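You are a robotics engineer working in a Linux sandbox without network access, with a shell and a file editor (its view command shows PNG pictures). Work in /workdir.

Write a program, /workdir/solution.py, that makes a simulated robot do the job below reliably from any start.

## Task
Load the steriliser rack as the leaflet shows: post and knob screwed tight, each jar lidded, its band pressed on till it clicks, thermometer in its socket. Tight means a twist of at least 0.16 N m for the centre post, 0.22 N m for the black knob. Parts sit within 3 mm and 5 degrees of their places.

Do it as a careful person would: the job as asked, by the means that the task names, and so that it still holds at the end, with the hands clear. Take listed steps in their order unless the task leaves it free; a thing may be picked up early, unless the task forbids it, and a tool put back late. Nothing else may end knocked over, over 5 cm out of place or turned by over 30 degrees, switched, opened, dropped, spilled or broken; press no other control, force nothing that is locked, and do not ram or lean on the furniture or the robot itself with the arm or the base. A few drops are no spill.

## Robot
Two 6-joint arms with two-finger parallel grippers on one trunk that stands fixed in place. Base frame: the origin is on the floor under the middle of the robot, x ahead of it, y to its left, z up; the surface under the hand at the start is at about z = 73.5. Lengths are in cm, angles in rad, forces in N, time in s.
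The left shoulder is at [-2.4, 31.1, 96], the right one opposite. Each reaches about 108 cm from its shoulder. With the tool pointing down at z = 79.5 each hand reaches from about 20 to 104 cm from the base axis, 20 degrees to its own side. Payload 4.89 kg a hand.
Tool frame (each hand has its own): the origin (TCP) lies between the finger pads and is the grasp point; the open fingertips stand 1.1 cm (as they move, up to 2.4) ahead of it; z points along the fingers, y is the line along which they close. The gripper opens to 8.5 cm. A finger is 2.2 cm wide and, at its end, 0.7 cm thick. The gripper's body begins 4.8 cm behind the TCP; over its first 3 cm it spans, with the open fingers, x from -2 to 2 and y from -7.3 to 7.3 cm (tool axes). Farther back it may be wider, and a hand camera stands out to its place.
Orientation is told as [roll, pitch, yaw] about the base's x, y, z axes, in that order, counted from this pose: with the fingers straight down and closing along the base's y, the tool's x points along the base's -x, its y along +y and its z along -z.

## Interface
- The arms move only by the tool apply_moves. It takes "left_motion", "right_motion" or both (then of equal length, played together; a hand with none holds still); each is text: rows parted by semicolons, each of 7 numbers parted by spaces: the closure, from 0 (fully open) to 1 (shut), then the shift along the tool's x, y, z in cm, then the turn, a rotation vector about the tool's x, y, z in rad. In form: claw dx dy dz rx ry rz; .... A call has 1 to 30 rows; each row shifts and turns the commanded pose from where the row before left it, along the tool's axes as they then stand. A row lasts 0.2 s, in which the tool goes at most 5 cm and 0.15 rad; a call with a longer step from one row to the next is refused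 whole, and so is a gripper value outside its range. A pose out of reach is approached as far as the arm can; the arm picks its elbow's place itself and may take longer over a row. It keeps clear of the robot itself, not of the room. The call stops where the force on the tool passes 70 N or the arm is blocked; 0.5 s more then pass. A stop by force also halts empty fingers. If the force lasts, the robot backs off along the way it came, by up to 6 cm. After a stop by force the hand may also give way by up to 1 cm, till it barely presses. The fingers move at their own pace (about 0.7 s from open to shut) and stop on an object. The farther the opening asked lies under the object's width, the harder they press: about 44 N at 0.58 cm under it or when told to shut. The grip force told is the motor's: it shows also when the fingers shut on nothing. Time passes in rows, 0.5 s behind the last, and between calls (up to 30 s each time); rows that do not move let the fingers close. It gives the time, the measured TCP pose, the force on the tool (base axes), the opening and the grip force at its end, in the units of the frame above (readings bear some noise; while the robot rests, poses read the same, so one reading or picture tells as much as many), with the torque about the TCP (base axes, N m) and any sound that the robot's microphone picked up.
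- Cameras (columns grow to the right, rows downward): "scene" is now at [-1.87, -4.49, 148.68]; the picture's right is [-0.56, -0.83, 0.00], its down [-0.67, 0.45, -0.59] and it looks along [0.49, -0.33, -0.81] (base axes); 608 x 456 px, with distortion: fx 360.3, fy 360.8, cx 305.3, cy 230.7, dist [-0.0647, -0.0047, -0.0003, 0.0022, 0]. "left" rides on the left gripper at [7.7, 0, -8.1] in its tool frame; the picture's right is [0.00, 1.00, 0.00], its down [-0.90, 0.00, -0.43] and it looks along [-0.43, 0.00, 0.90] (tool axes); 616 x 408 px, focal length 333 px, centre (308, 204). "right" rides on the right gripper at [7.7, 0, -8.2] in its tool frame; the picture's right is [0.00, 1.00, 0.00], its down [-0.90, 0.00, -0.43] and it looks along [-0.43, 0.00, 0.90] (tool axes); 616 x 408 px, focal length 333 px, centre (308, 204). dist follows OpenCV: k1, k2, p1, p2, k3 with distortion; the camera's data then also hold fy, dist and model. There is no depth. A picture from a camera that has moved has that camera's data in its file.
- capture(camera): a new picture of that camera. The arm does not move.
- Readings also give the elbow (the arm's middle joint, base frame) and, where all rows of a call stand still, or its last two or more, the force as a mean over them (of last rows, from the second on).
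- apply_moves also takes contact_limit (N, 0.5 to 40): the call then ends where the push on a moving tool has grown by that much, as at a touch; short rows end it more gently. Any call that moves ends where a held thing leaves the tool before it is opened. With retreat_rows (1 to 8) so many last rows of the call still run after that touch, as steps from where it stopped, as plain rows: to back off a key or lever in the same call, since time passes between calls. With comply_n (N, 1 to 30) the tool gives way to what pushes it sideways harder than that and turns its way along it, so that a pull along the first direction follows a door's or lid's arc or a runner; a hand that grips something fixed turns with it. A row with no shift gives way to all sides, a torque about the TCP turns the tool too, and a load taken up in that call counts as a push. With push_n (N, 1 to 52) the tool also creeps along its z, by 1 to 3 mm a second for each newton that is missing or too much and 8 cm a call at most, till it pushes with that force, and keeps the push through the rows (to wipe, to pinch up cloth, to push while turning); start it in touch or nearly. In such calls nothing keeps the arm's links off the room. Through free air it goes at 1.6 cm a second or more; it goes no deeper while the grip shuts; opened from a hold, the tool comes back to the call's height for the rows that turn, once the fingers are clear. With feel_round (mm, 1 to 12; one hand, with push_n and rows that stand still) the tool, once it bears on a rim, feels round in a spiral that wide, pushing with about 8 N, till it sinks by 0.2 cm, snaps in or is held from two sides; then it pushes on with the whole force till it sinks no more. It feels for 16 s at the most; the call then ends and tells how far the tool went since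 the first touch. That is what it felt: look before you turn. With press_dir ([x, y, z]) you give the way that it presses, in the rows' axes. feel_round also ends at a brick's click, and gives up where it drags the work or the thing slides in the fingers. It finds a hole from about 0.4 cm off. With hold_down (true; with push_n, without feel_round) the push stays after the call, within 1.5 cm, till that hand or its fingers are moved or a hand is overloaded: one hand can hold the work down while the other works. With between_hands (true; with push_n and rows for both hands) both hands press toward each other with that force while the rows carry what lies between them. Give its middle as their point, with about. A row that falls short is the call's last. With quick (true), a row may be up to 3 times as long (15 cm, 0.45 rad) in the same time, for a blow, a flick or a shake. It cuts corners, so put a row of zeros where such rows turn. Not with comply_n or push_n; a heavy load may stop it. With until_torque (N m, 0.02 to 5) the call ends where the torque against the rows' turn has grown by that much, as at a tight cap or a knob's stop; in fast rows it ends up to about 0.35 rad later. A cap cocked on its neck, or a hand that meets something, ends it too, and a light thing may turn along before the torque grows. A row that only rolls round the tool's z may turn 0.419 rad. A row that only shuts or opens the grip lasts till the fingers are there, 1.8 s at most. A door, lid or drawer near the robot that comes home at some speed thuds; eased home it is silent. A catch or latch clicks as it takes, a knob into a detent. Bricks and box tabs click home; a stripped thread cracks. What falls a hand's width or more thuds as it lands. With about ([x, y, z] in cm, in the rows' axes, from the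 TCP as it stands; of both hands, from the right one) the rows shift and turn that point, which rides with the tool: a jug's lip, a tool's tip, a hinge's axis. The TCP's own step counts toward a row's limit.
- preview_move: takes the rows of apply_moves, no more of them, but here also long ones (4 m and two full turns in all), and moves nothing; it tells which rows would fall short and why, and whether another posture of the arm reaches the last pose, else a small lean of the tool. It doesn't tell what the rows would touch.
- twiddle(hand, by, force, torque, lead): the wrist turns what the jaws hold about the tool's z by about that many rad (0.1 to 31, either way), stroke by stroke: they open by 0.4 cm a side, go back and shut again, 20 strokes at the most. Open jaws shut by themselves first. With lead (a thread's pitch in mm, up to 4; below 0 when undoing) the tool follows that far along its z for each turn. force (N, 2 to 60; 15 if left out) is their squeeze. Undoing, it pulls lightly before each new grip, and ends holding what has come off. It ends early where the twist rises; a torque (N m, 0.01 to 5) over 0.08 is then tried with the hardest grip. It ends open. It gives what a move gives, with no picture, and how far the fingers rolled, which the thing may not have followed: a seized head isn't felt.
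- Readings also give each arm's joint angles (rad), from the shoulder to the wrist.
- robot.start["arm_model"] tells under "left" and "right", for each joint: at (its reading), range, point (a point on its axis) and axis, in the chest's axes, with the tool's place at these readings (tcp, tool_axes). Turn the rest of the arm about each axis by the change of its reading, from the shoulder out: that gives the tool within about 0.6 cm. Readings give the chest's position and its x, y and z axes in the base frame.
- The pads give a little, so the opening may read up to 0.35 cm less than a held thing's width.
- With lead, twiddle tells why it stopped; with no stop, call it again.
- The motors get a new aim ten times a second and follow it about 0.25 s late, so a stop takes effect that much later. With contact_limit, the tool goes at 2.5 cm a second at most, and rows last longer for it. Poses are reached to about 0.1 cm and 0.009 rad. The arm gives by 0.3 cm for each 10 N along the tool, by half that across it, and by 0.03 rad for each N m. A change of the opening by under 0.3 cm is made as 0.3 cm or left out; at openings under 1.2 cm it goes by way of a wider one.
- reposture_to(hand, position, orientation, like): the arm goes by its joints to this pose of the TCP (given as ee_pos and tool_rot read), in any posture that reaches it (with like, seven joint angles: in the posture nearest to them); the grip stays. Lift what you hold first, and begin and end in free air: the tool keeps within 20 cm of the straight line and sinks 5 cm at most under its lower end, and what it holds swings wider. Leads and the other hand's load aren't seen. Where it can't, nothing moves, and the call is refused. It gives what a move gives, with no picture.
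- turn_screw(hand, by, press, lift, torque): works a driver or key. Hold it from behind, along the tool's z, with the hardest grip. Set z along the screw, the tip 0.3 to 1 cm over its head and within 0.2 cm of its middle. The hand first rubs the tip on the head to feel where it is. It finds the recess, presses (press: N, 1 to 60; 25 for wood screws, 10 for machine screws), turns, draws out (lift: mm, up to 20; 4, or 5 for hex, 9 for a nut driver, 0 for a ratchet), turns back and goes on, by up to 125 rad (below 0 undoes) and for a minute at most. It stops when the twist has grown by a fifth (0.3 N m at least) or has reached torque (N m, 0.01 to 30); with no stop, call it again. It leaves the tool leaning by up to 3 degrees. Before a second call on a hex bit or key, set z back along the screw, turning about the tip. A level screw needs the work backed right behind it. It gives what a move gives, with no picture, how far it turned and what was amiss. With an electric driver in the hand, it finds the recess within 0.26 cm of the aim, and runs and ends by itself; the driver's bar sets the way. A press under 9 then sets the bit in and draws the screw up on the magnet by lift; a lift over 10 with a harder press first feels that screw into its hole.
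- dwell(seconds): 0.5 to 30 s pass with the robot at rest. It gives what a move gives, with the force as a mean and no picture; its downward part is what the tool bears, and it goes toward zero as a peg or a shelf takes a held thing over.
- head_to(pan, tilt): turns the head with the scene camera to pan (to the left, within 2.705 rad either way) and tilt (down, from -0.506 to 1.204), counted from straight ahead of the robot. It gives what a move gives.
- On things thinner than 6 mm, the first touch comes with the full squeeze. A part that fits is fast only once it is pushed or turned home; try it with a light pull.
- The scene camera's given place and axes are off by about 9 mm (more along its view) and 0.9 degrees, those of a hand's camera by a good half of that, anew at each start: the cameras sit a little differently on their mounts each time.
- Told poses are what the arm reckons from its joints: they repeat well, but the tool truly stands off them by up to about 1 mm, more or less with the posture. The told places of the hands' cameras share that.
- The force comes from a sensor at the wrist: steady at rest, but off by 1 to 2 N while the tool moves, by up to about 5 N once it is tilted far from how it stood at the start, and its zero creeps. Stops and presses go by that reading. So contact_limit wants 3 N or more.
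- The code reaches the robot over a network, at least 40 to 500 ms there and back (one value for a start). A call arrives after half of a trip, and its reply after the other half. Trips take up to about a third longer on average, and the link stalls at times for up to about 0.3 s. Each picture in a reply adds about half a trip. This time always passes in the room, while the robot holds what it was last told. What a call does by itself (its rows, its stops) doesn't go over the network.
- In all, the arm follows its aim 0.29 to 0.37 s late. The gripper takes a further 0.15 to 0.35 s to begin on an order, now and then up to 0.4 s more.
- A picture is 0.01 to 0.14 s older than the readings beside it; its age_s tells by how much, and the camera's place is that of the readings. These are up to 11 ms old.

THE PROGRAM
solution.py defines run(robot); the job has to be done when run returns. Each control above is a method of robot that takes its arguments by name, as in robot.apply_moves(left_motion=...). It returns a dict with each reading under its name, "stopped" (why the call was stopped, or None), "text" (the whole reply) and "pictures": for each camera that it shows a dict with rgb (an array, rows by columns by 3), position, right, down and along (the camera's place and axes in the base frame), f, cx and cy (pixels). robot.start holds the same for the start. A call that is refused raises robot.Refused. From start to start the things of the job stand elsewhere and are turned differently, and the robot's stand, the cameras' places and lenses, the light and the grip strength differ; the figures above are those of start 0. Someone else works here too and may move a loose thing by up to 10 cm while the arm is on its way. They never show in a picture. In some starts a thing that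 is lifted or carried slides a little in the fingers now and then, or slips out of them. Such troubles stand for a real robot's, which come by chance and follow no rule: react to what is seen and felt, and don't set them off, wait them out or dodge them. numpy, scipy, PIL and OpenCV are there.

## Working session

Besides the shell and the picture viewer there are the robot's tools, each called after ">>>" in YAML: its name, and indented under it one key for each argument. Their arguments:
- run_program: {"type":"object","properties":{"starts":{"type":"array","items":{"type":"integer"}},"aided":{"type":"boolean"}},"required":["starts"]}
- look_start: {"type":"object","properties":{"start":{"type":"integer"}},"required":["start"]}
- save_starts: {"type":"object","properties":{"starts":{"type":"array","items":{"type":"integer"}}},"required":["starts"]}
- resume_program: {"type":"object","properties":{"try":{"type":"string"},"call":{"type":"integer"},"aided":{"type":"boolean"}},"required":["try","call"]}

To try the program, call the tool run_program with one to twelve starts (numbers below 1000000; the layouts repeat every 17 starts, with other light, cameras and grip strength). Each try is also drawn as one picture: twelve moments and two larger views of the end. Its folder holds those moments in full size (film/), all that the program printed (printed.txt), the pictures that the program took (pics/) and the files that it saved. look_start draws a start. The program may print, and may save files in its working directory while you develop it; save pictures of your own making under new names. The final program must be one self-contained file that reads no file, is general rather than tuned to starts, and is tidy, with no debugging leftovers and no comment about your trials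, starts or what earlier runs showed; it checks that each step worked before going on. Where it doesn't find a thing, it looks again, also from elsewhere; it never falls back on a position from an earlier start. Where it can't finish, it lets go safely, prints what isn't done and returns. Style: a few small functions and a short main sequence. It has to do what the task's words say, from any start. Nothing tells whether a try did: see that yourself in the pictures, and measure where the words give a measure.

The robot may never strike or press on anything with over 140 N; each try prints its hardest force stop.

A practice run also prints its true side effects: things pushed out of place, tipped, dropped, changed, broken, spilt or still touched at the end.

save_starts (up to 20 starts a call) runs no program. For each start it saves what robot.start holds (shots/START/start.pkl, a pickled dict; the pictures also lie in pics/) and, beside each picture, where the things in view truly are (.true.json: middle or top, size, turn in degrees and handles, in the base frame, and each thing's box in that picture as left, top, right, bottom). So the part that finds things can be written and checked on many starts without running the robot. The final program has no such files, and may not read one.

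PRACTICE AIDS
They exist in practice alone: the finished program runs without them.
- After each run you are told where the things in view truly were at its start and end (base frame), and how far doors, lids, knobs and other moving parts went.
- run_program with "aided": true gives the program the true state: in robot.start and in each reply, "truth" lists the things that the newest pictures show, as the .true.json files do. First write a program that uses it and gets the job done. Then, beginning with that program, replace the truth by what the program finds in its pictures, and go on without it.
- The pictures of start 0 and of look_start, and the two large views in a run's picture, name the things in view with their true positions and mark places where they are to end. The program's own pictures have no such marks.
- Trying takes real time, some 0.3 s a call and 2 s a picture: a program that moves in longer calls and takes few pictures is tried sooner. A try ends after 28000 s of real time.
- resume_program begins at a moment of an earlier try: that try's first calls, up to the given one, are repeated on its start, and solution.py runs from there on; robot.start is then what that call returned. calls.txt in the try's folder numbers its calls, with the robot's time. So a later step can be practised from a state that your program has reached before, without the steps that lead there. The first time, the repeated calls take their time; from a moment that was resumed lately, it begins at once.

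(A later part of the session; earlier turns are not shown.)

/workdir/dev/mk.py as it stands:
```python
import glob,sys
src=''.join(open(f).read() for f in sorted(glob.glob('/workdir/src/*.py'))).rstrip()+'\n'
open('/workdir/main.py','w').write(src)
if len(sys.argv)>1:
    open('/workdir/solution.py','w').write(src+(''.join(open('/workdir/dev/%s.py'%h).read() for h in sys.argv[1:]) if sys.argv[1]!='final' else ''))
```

```bash
cd /workdir
for s in 1 5 13; do echo "== $s"; grep -A400 "EXP drop" runs/038_start$s/log.txt | grep "parts\|MISHAP\|fit post\|choose" | grep -v "sightin" | cut -c1-200 | sed 's/star\[.*band\[[^]]*\]//' | head -24; done
```

```text
== 1
!! MISHAP it slipped
   fit post <genexpr><best<measure_rolled<measure<si v82 [70.63 -69.37 74.77] lean 90.0 moved [0.13 -1.37 0.00] score 0.66 err [0.24 -0.25 -0.03] tilt 90
   fit post <genexpr><best<measure_rolled<measure<si v82 [70.56 -68.28 74.77] lean 90.0 moved [2.13 -4.55 0.00] score 0.44 err [0.99 -2.67 -0.03] tilt 90
   fit post <genexpr><best<measure_rolled<measure<si v82 [66.07 -63.52 74.77] lean 90.0 moved [2.12 -1.34 0.00] score 0.10 err [-0.19 -0.67 -0.03] tilt 90
   fit post <genexpr><best<measure_rolled<measure<si v82 [58.32 -67.72 74.77] lean 90.0 moved [-1.35 -3.48 0.00] score 0.35 err [0.19 -0.29 -0.03] tilt 90
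   fit post <genexpr><best<measure_rolled<measure<si v82 [58.33 -67.73 74.77] lean 90.0 moved [0.21 1.00 0.00] score 0.35 err [0.20 -0.29 -0.03] tilt 90
   fit post <genexpr><best<measure_rolled<measure<si v82 [62.92 -75.52 74.77] lean 90.0 moved [2.73 -2.53 0.00] score 0.25 err [-2.10 -0.67 -0.03] tilt 90
   fit post <genexpr><best<measure_rolled<measure<si v82 [62.92 -75.50 74.77] lean 90.0 moved [-1.76 -0.95 0.00] score 0.25 err [-2.10 -0.66 -0.03] tilt 90
   fit post <genexpr><best<measure_rolled<measure<si v82 [70.63 -69.37 74.77] lean 90.0 moved [1.68 3.11 0.00] score 0.66 err [0.24 -0.25 -0.03] tilt 90
   fit post <genexpr><best<measure_rolled<measure<si v82 [57.53 -53.66 74.77] lean 90.0 moved [-0.97 0.84 0.00] score 0.41 err [-6.28 21.23 -0.03] tilt 90
   fit post <genexpr><best<measure_rolled<measure<si v82 [57.46 -53.66 74.77] lean 90.0 moved [-5.37 -1.10 0.00] score 0.40 err [-6.31 21.23 -0.03] tilt 90
   fit post <genexpr><best<measure_rolled<measure<si v82 [58.22 -54.54 74.77] lean 90.0 moved [-6.29 -6.42 0.00] score 0.39 err [-6.05 20.36 -0.03] tilt 90
   fit post <genexpr><best<measure_rolled<measure<si v82 [60.05 -39.17 74.77] lean 90.0 moved [-2.52 4.62 0.00] score 0.25 err [-5.73 23.53 -0.03] tilt 90
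   fit post <genexpr><best<measure_rolled<measure<si v82 [57.26 -43.21 74.77] lean 90.0 moved [-0.88 -1.10 0.00] score 0.22 err [-4.56 19.77 -0.03] tilt 90
   fit post <genexpr><best<measure_rolled<measure<si v82 [57.25 -43.21 74.77] lean 90.0 moved [3.44 0.83 0.00] score 0.22 err [-4.56 19.77 -0.03] tilt 90
   fit post <genexpr><best<measure_rolled<measure<si v82 [53.44 -52.07 74.77] lean 90.0 moved [1.32 -3.59 0.00] score 0.19 err [-4.76 18.21 -0.03] tilt 90
   fit post <genexpr><best<measure_rolled<measure<si v82 [57.50 -53.65 74.77] lean 90.0 moved [3.44 -0.83 0.00] score 0.41 err [-6.29 21.24 -0.03] tilt 90
   fit post <genexpr><best<measure_rolled<measure<si v82 [66.63 -29.65 74.77] lean 90.0 moved [0.63 -0.65 0.00] score 0.43 err [-1.08 33.94 -0.03] tilt 90
   fit post <genexpr><best<measure_rolled<measure<si v82 [66.62 -29.64 74.77] lean 90.0 moved [5.33 -1.21 0.00] score 0.43 err [-1.08 33.94 -0.03] tilt 90
   fit post <genexpr><best<measure_rolled<measure<si v82 [62.09 -28.76 74.77] lean 90.0 moved [4.54 2.61 0.00] score 0.18 err [1.23 34.72 -0.03] tilt 90
   fit post <genexpr><best<measure_rolled<measure<si v82 [57.28 -35.48 74.77] lean 90.0 moved [0.29 0.59 0.00] score 0.20 err [-0.73 33.59 -0.03] tilt 90
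   fit post <genexpr><best<measure_rolled<measure<si v82 [60.01 -40.00 74.77] lean 90.0 moved [0.09 -0.20 0.00] score 0.20 err [-1.24 34.15 -0.03] tilt 90
   fit post <genexpr><best<measure_rolled<measure<si v82 [59.90 -40.25 74.77] lean 90.0 moved [-4.73 0.12 0.00] score 0.20 err [-2.68 34.43 -0.03] tilt 90
   fit post <genexpr><best<measure_rolled<measure<si v82 [67.53 -35.34 74.77] lean 90.0 moved [-0.84 2.10 0.00] score 0.22 err [-2.17 36.23 -0.03] tilt 90
== 5
!! MISHAP it slipped
   fit post <genexpr><best<measure_rolled<measure<si v80 [86.40 -24.68 74.77] lean 90.0 moved [6.40 -2.68 0.00] score 0.64 err [5.07 46.04 -0.33] tilt 87
   fit post <genexpr><best<measure_rolled<measure<si v80 [85.16 -23.49 74.77] lean 90.0 moved [9.89 -1.11 0.00] score 0.61 err [4.46 46.44 -0.33] tilt 87
   fit post <genexpr><best<measure_rolled<measure<si v80 [76.64 -20.81 74.77] lean 90.0 moved [4.45 5.18 0.00] score 0.25 err [3.99 48.30 -0.33] tilt 87
   fit post <genexpr><best<measure_rolled<measure<si v80 [72.07 -32.42 74.77] lean 90.0 moved [-0.51 -1.69 0.00] score 0.16 err [1.25 44.87 -0.33] tilt 87
   fit post <genexpr><best<measure_rolled<measure<si v80 [76.43 -32.50 74.77] lean 90.0 moved [0.24 1.30 0.00] score 0.49 err [5.18 45.44 -0.33] tilt 87
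   fit post <genexpr><best<measure_rolled<measure<si v80 [76.42 -32.51 74.77] lean 90.0 moved [-4.50 0.91 0.00] score 0.47 err [5.28 45.26 -0.33] tilt 87
   fit post <genexpr><best<measure_rolled<measure<si v80 [76.31 -22.24 74.77] lean 90.0 moved [-7.68 7.56 0.00] score 0.55 err [6.24 51.03 -0.33] tilt 87
   fit post <genexpr><best<measure_rolled<measure<si v80 [84.17 -28.98 74.77] lean 90.0 moved [0.56 -3.90 0.00] score 0.28 err [2.12 43.17 -0.33] tilt 87
   fit post <genexpr><best<measure_rolled<measure<si v80 [78.53 -82.03 74.77] lean 90.0 moved [0.03 3.97 0.00] score 0.48 err [-3.77 -6.75 -0.33] tilt 87
   fit post <genexpr><best<measure_rolled<measure<si v80 [78.53 -82.02 74.77] lean 90.0 moved [-0.68 -0.72 0.00] score 0.48 err [-3.78 -6.74 -0.33] tilt 87
   fit post <genexpr><best<measure_rolled<measure<si v80 [72.78 -79.08 74.77] lean 90.0 moved [-3.60 -1.58 0.00] score 0.42 err [-2.67 -11.03 -0.33] tilt 87
   fit post <genexpr><best<measure_rolled<measure<si v80 [72.78 -79.08 74.77] lean 90.0 moved [1.09 -2.29 0.00] score 0.40 err [-2.66 -11.03 -0.33] tilt 87
   fit post <genexpr><best<measure_rolled<measure<si v80 [72.47 -80.09 74.77] lean 90.0 moved [4.60 -0.48 0.00] score 0.42 err [-0.53 -11.20 -0.33] tilt 87
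   fit post <genexpr><best<measure_rolled<measure<si v80 [72.30 -80.13 74.77] lean 90.0 moved [5.13 4.17 0.00] score 0.34 err [-0.30 -10.98 -0.33] tilt 87
   fit post <genexpr><best<measure_rolled<measure<si v80 [74.41 -91.24 74.77] lean 90.0 moved [4.42 -3.13 0.00] score 0.36 err [-2.40 -10.87 -0.33] tilt 87
   fit post <genexpr><best<measure_rolled<measure<si v80 [79.91 -89.59 74.77] lean 90.0 moved [5.23 -0.77 0.00] score 0.51 err [-0.20 -10.58 -0.33] tilt 87
   fit post <genexpr><best<measure_rolled<measure<si v80 [73.42 -81.38 74.77] lean 90.0 moved [1.42 6.12 0.00] score 0.58 err [-8.89 -6.11 -0.33] tilt 87
   fit post <genexpr><best<measure_rolled<measure<si v80 [73.45 -81.29 74.77] lean 90.0 moved [-0.18 1.75 0.00] score 0.58 err [-8.87 -6.08 -0.33] tilt 87
   fit post <genexpr><best<measure_rolled<measure<si v80 [73.18 -80.11 74.77] lean 90.0 moved [1.56 -1.37 0.00] score 0.18 err [-6.99 -10.67 -0.33] tilt 87
   fit post <genexpr><best<measure_rolled<measure<si v80 [64.75 -79.32 74.77] lean 90.0 moved [-2.40 -2.20 0.00] score 0.21 err [-9.90 -11.12 -0.33] tilt 87
   fit post <genexpr><best<measure_rolled<measure<si v80 [64.38 -79.22 74.77] lean 90.0 moved [1.52 -0.09 0.00] score 0.24 err [-9.77 -10.86 -0.33] tilt 87
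   fit post <genexpr><best<measure_rolled<measure<si v80 [63.71 -88.17 74.77] lean 90.0 moved [2.48 -4.59 0.00] score 0.31 err [-7.52 -10.26 -0.33] tilt 87
   fit post <genexpr><best<measure_rolled<measure<si v80 [63.73 -88.20 74.77] lean 90.0 moved [0.49 -0.31 0.00] score 0.31 err [-7.51 -10.27 -0.33] tilt 87
== 13
!! MISHAP it slipped
   fit post <genexpr><best<measure_rolled<measure<si v83 [64.00 -60.90 74.77] lean 90.0 moved [-1.00 -0.90 0.00] score 0.58 err [-1.48 -0.15 -0.03] tilt 90
   fit post <genexpr><best<measure_rolled<measure<si v83 [65.13 -60.48 74.77] lean 90.0 moved [-2.52 3.46 0.00] score 0.57 err [-0.33 0.22 -0.03] tilt 90
   fit post <genexpr><best<measure_rolled<measure<si v83 [74.70 -58.26 74.77] lean 90.0 moved [2.39 6.58 0.00] score 0.24 err [-2.82 -0.37 -0.03] tilt 90
   fit post <genexpr><best<measure_rolled<measure<si v83 [77.41 -57.73 74.77] lean 90.0 moved [1.17 4.46 0.00] score 0.44 err [-0.12 0.27 -0.03] tilt 90
   fit post <genexpr><best<measure_rolled<measure<si v83 [77.41 -57.73 74.77] lean 90.0 moved [0.26 -0.19 0.00] score 0.44 err [-0.12 0.26 -0.03] tilt 90
   fit post <genexpr><best<measure_rolled<measure<si v83 [77.41 -57.73 74.77] lean 90.0 moved [2.91 -4.13 0.00] score 0.44 err [-0.12 0.27 -0.03] tilt 90
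   fit post <genexpr><best<measure_rolled<measure<si v83 [77.38 -57.16 74.77] lean 90.0 moved [7.53 -4.46 0.00] score 0.38 err [-0.06 0.33 -0.03] tilt 90
   fit post <genexpr><best<measure_rolled<measure<si v83 [65.13 -60.48 74.77] lean 90.0 moved [-0.77 -5.13 0.00] score 0.57 err [-0.33 0.22 -0.03] tilt 90
   fit post <genexpr><best<measure_rolled<measure<si v83 [77.41 -57.72 74.77] lean 90.0 moved [-0.09 -1.22 0.00] score 0.45 err [-0.12 0.27 -0.03] tilt 90
   fit post <genexpr><best<measure_rolled<measure<si v83 [77.41 -57.73 74.77] lean 90.0 moved [2.79 -5.00 0.00] score 0.45 err [-0.12 0.26 -0.03] tilt 90
   fit post <genexpr><best<measure_rolled<measure<si v83 [77.26 -56.73 74.77] lean 90.0 moved [7.34 -4.64 0.00] score 0.40 err [-0.14 0.58 -0.03] tilt 90
   fit post <genexpr><best<measure_rolled<measure<si v83 [65.13 -60.48 74.77] lean 90.0 moved [-1.02 -5.51 0.00] score 0.57 err [-0.34 0.22 -0.03] tilt 90
   fit post <genexpr><best<measure_rolled<measure<si v83 [65.13 -60.49 74.77] lean 90.0 moved [-0.38 -0.82 0.00] score 0.57 err [-0.33 0.22 -0.03] tilt 90
   fit post <genexpr><best<measure_rolled<measure<si v83 [65.13 -60.48 74.77] lean 90.0 moved [-3.26 2.97 0.00] score 0.57 err [-0.34 0.22 -0.03] tilt 90
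   fit post <genexpr><best<measure_rolled<measure<si v83 [69.61 -63.25 74.77] lean 90.0 moved [-3.48 0.83 0.00] score 0.26 err [-2.69 1.79 -0.03] tilt 90
   fit post <genexpr><best<measure_rolled<measure<si v83 [77.76 -59.28 74.77] lean 90.0 moved [0.90 1.92 0.00] score 0.20 err [0.57 1.85 -0.03] tilt 90
   fit post <genexpr><best<measure_rolled<measure<si v83 [83.07 -57.64 74.77] lean 90.0 moved [0.07 -0.64 0.00] score 0.44 err [5.47 1.22 -0.03] tilt 90
   fit post <genexpr><best<measure_rolled<measure<si v83 [83.97 -53.29 74.77] lean 90.0 moved [3.04 -0.56 0.00] score 0.45 err [6.93 3.04 -0.03] tilt 90
   fit post <genexpr><best<measure_rolled<measure<si v83 [77.40 -49.81 74.77] lean 90.0 moved [0.95 1.36 0.00] score 0.14 err [5.51 2.91 -0.03] tilt 90
   fit post <genexpr><best<measure_rolled<measure<si v83 [69.22 -59.08 74.77] lean 90.0 moved [-2.96 -5.84 0.00] score 0.23 err [3.94 0.84 -0.03] tilt 90
   fit post <genexpr><best<measure_rolled<measure<si v83 [69.22 -59.08 74.77] lean 90.0 moved [-1.40 -1.36 0.00] score 0.23 err [3.94 0.84 -0.03] tilt 90
   fit post <genexpr><best<measure_rolled<measure<si v83 [69.22 -59.08 74.77] lean 90.0 moved [-3.47 2.91 0.00] score 0.23 err [3.94 0.84 -0.03] tilt 90
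   fit post <genexpr><best<measure_rolled<measure<si v83 [75.78 -63.64 74.77] lean 90.0 moved [-1.39 -0.09 0.00] score 0.06 err [4.68 1.45 -0.03] tilt 90
```

```bash
cd /workdir && ls && wc -l src/*.py
```

```text
data
dev
log.txt
main.py
pics
runs
shots
solution.py
src
start0
tmp
views.jsonl
   72 src/a_head.py
  157 src/b_models.py
  180 src/c_vision.py
  123 src/d_hand.py
  195 src/e_scene.py
   80 src/f_plan.py
  265 src/g_carry.py
  127 src/h_task.py
 1199 total
```

```bash
cd /workdir && cat src/a_head.py src/b_models.py
```

```text
"""Load the steriliser rack as its leaflet shows, with the right arm and its hand camera.

Lengths are in cm. A pose is a 4 x 4 matrix. A part's own frame lies in the middle of its
foot, with z along its axis; the rack's x points from its socket to its stud.
"""
from dataclasses import dataclass, replace
from functools import cached_property, partial
from itertools import product

import cv2
import numpy as np
from numpy.linalg import inv, norm
from scipy.optimize import least_squares
from scipy.spatial.transform import Rotation

TABLE = 73.5
WORK_AREA = (16, 96, -120, 30)
ROUND = np.arange(0, 2 * np.pi, np.pi / 24)


class Mishap(Exception):
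    """An attempt went wrong and can be made again."""


class Unfinished(Exception):
    """A step could not be done."""


# ---------------------------------------------------------------- geometry

def frame(place=(0, 0, 0), yaw=0.0, pitch=0.0, roll=0.0):
    pose = np.eye(4)
    pose[:3, :3] = Rotation.from_euler('xyz', [roll, pitch, yaw]).as_matrix()
    pose[:3, 3] = place
    return pose


def nudges(steps):
    """Poses for rows of a shift and a rotation vector."""
    poses = np.tile(np.eye(4), (len(steps), 1, 1))
    poses[:, :3, :3] = Rotation.from_rotvec(steps[:, 3:]).as_matrix()
    poses[:, :3, 3] = steps[:, :3]
    return poses


def carry(pose, points):
    """Points of a pose's frame (or of a stack of poses) in the outer frame."""
    return points @ np.swapaxes(pose[..., :3, :3], -1, -2) + pose[..., None, :3, 3]


def circle(radius, height, count, start=0.0):
    angles = start + np.arange(count) * 2 * np.pi / count
    return np.c_[radius * np.cos(angles), radius * np.sin(angles), np.full(count, float(height))]


def lean(pose):
    return np.arccos(np.clip(pose[2, 2], -1, 1))


def heading(pose):
    return np.arctan2(-pose[0, 1], pose[1, 1])


def apart(a, b):
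    """Level distance of two poses."""
    return norm(a[:2, 3] - b[:2, 3])


def raised(pose, by):
    return frame((0, 0, by)) @ pose


# ---------------------------------------------------------------- the things

GREY, WHITE, WIRE, SPOT, BLACK, WALNUT, CHERRY, FILLING, GLASS, GREEN, ORANGE, YELLOW, BRASS, BLUE = range(14)
ALL, NEAR, FAR, SIDES = (-1, 1), (0, 1), (-1, 0), (-0.09, 0.09)


def edge(colour, points, normals, depth=1.0, arc=ALL):
    """Edge points with `colour` for `depth` behind their normals, seen on `arc` of the part."""
    normals = np.broadcast_to(normals, points.shape)
    return np.c_[points, normals, np.tile([colour, depth, *arc], (len(points), 1))]


def rim(colour, radius, height, count=36, at=(0, 0, 0), **kw):
    """A circular edge; a negative radius has the colour outside."""
    return edge(colour, circle(abs(radius), height, count) + at, circle(np.sign(radius), 0, count), **kw)


def wall(colour, radius, heights):
    """The two outlines of a cylinder."""
    return np.vstack([rim(colour, radius, h, depth=radius, arc=SIDES) for h in heights])


def lip(colour, radius, height, way):
    """The outline of a cylinder's end, seen from the side."""
    return edge(colour, circle(radius, height, 24), circle(0.05, way, 24), 0.5, (0.75, 1))


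def line(colour, start, end, normal, count):
    return edge(colour, np.linspace(start, end, count), normal)


def rod(radius, low, high, at=(0, 0, 0)):
    """Points on a cylinder's side."""
    heights = np.linspace(low, high, 2 + int(high - low))
    return np.vstack([circle(radius, h, 6 + int(8 * radius)) for h in heights]) + at


def sheet(corner, one, other):
    """Points on a parallelogram."""
    one, other = (np.linspace((0, 0, 0), v, 2 + int(norm(v) / 1.2)) for v in (one, other))
    return (corner + one[:, None] + other).reshape(-1, 3)


@dataclass(eq=False)
class Kind:
    name: str
    edges: list           # what the camera matches
    body: list            # surface points, for keeping clear
    sure: float           # the match from which on it counts as seen
    count: int = 1
    yaws: tuple = (0.0,)  # the turns in which it looks different
    rest: tuple = (0, 0)  # height and pitch of its frame as it lies about
    upright: 'Kind' = None  # what it is, if this is a fallen form
    cue: 'Kind' = None    # the piece of it that a scan of the table goes by
    blur: float = 0       # how unsharp its edges look

    def __post_init__(self):
        self.edges, self.body = np.vstack(self.edges), np.vstack(self.body)

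    def half(self):
        """The frame halfway up its axis."""
        return frame((0, 0, self.body[:, 2].max() / 2))


POCKETS = circle(6.62, 1.2, 5)
RINGS = circle(6.57, 0, 5)
SOCKET = np.array([-9.3, 0, 1.2])
HOLES = np.vstack([circle(2.8, 1.2, 10, np.pi / 10), circle(9.7, 1.2, 40)])

PLATE = Kind('rack', [rim(GREY, 10.4, 1.15, 60)], [rod(10.4, 0, 3.4)], 0.4)
SLEEVE = Kind('socket', [rim(YELLOW, 0.8, 4.4, 24, SOCKET, depth=0.2)], [rod(0.8, 0, 4.5, SOCKET)], 0.2)
RACK = Kind('rack', [PLATE.edges, SLEEVE.edges, *(rim(SPOT, 0.2, 0, 3, at, depth=0.2) for at in HOLES)],
            [PLATE.body, SLEEVE.body], 0.18)
SHOULDER = Kind('post', [rim(GREY, 1.27, 6.9, depth=0.4)], [rod(1.3, 0, 7.2)], 0.25)
POST = Kind('post', [SHOULDER.edges, rim(GREY, 0.42, 12.3, 12, depth=0.4), wall(GREY, 0.42, (11, 11.5, 12))],
            [SHOULDER.body, rod(0.45, 7, 12.4)], 0.25, rest=(1.2, 0), cue=SHOULDER)
JAR = Kind('jar', [rim(CHERRY, 2.15, 6.1, arc=(-1, -0.6)), rim(CHERRY, 1.95, 7.4, arc=(-0.1, 1))],
           [rod(2.9, 0, 5.8), rod(2.45, 6, 7.4)], 0.25, 5)
LID = Kind('lid', [rim(GREEN, 1.87, 0.79)], [rod(2.45, 0, 1.2), rod(0.9, 1, 3.1)], 0.25, 5)
BAND = Kind('band', [rim(YELLOW, -1.76, 1.6, 48, depth=0.4), rim(YELLOW, 2.75, 1.41, 16, depth=0.4)],
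            [rod(2.9, 0, 1.6)], 0.3, 5)
STAR = Kind('star', [rim(BLUE, r, 0.28, 14, at, depth=0.4) for r in (-1.23, 2.22) for at in RINGS],
            [rod(1.25, 0, 2.6), *(rod(2.2, 0, 0.5, at) for at in RINGS)], 0.3,
            yaws=np.arange(0, 2 * np.pi / 5, 0.1))
KNOB = Kind('knob', [rim(BLACK, 1.58, 1.76, arc=FAR), rim(BLACK, 1.52, 0, arc=NEAR), wall(BLACK, 1.58, (0.4, 1, 1.6))],
            [rod(1.7, 0, 2.3)], 0.3)
THERMOMETER = Kind('thermometer', [wall(WIRE, 0.25, np.linspace(1, 11, 11)), lip(WIRE, 0.03, 0.1, -1),
                                   wall(GREY, 1.75, (12.3, 13)), lip(GREY, 1.8, 11.95, -1), lip(GREY, 1.8, 13.4, 1)],
                   [rod(0.25, 0, 12), rod(1.8, 11.95, 13.4)], 0.35,
                   yaws=np.arange(0, 2 * np.pi, 0.08), rest=(0.25, 1.445))
DIAL = Kind('thermometer', [rim(WHITE, 1.7, 13.4)], [THERMOMETER.body], 0.3)
BLOCK = Kind('block', [*(line(WALNUT, (-7, y, 0.9), (7, y, 0.9), (0, np.sign(y), 0), 10) for y in (-2.6, 2.6)),
                       line(WALNUT, (7.5, -2, 0.9), (7.5, 2, 0.9), (1, 0, 0), 4)],
             [sheet((-7.5, -2.6, 1.2), (15, 0, 0), (0, 5.2, 0)), rod(1.15, 1, 6, (5.2, 0, 0))], 0.15,
             yaws=np.arange(0, 2 * np.pi, 0.05), blur=0.4)
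EASEL = Kind('easel', [line(WHITE, (0, -20, 0.2), (0, 20, 0.2), (-1, 0, 0), 20)]
             + [line(WHITE, (0.6, y, 0.2), (2, y, 0.2), (0, np.sign(y), 0), 4) for y in (-21, 21)],
             [sheet((0, -21, 0), (4, 0, 7), (0, 42, 0)), sheet((4, -21, 7), (0, 0, 19.5), (0, 42, 0)),
              *(sheet((0.8, y, 0), (3.2, 0, 15), (0, 0.2, 0)) for y in (-12.7, 12.5))],
             0.5, 2, np.arange(-0.3, 0.31, 0.03))


def fallen(kind, edges, sure, rest, blur=0):
    """A way in which a part may lie after a fall."""
    yaws = np.arange(0, 2 * np.pi, 0.2) if np.sin(rest[1]) > 0.1 else (0.0,)
    return Kind(kind.name, edges, [kind.body], sure, kind.count, yaws, rest, kind, blur=blur)


JAR_DOWN = fallen(JAR, [wall(FILLING, 2.55, np.linspace(0.8, 5, 7)), wall(FILLING, 2.1, (6.1, 6.5)),
                        lip(FILLING, 2.5, 0.4, -1), lip(GLASS, 2.1, 6.8, -1), lip(GLASS, 2.4, 7.4, 1)],
                  0.3, (2.9, np.pi / 2), 0.15)
LID_DOWN = fallen(LID, [rim(GREEN, 1.7, 0.3), rim(ORANGE, 2.4, 0.42, depth=0.3)], 0.3, (2.8, 2.4))
BAND_OVER = fallen(BAND, [rim(BRASS, -1.76, 1.45, 48, depth=0.4), rim(BRASS, 2.85, 0, 24, depth=0.2)],
                   0.3, (1.6, np.pi))
POST_OFF = replace(POST, rest=(0, 0), upright=POST)
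POST_DOWN = fallen(POST, [wall(WIRE, 1, (0.5, 2, 3.5, 5, 6.5)), lip(GREY, 1.1, 0, -1),
                          wall(WIRE, 0.35, (8.5, 9.5, 10.5, 11.2, 12)), lip(WIRE, 0.3, 12.4, 1)],
                   0.6, (1.27, np.pi / 2), 0.2)
FALLEN = (JAR_DOWN, LID_DOWN, BAND_OVER, POST_OFF, POST_DOWN)


@dataclass(eq=False)
class Thing:
    kind: Kind
    pose: np.ndarray
    propped: bool = False

    def points(self):
        return carry(self.pose, self.kind.body)

    def middle(self):
        return self.points().mean(0)[:2]


def fingertip(width):
    """How far the fingertips stand ahead of the TCP."""
    return np.sqrt(5.7 ** 2 - (width / 2 - 0.6) ** 2) - 3.27


def finger_boxes(width):
    """Corners (low, high) of pad, holder and linkage of both fingers, in the tool's frame."""
    y, tip = width / 2, fingertip(width)
    one = np.array([[(-1.1, y, tip - 3.8), (1.1, y + 0.7, tip)],
                    [(-0.9, y, tip - 3.8), (0.9, y + 1.35, tip - 0.5)],
                    [(-1.7, y - 0.2, -5.5), (1.7, y + 3.3, tip - 3.7)]])
    return np.vstack([one, np.sort(one * [1, -1, 1], axis=1)])


def hand_boxes(width):
    """The fingers, then gripper body, camera and wrist."""
    span = min(7.3, width / 2 + 4.6)
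    return np.vstack([finger_boxes(width), [[(-2, -span, -9), (2, span, -4.8)],
                                            [(-3.8, -4.2, -19), (3.8, 4.2, -8)],
                                            [(3, -1.8, -12), (9.6, 1.8, -6.2)],
                                            [(-5.5, -5.5, -34), (5.5, 5.5, -19)]]])
```

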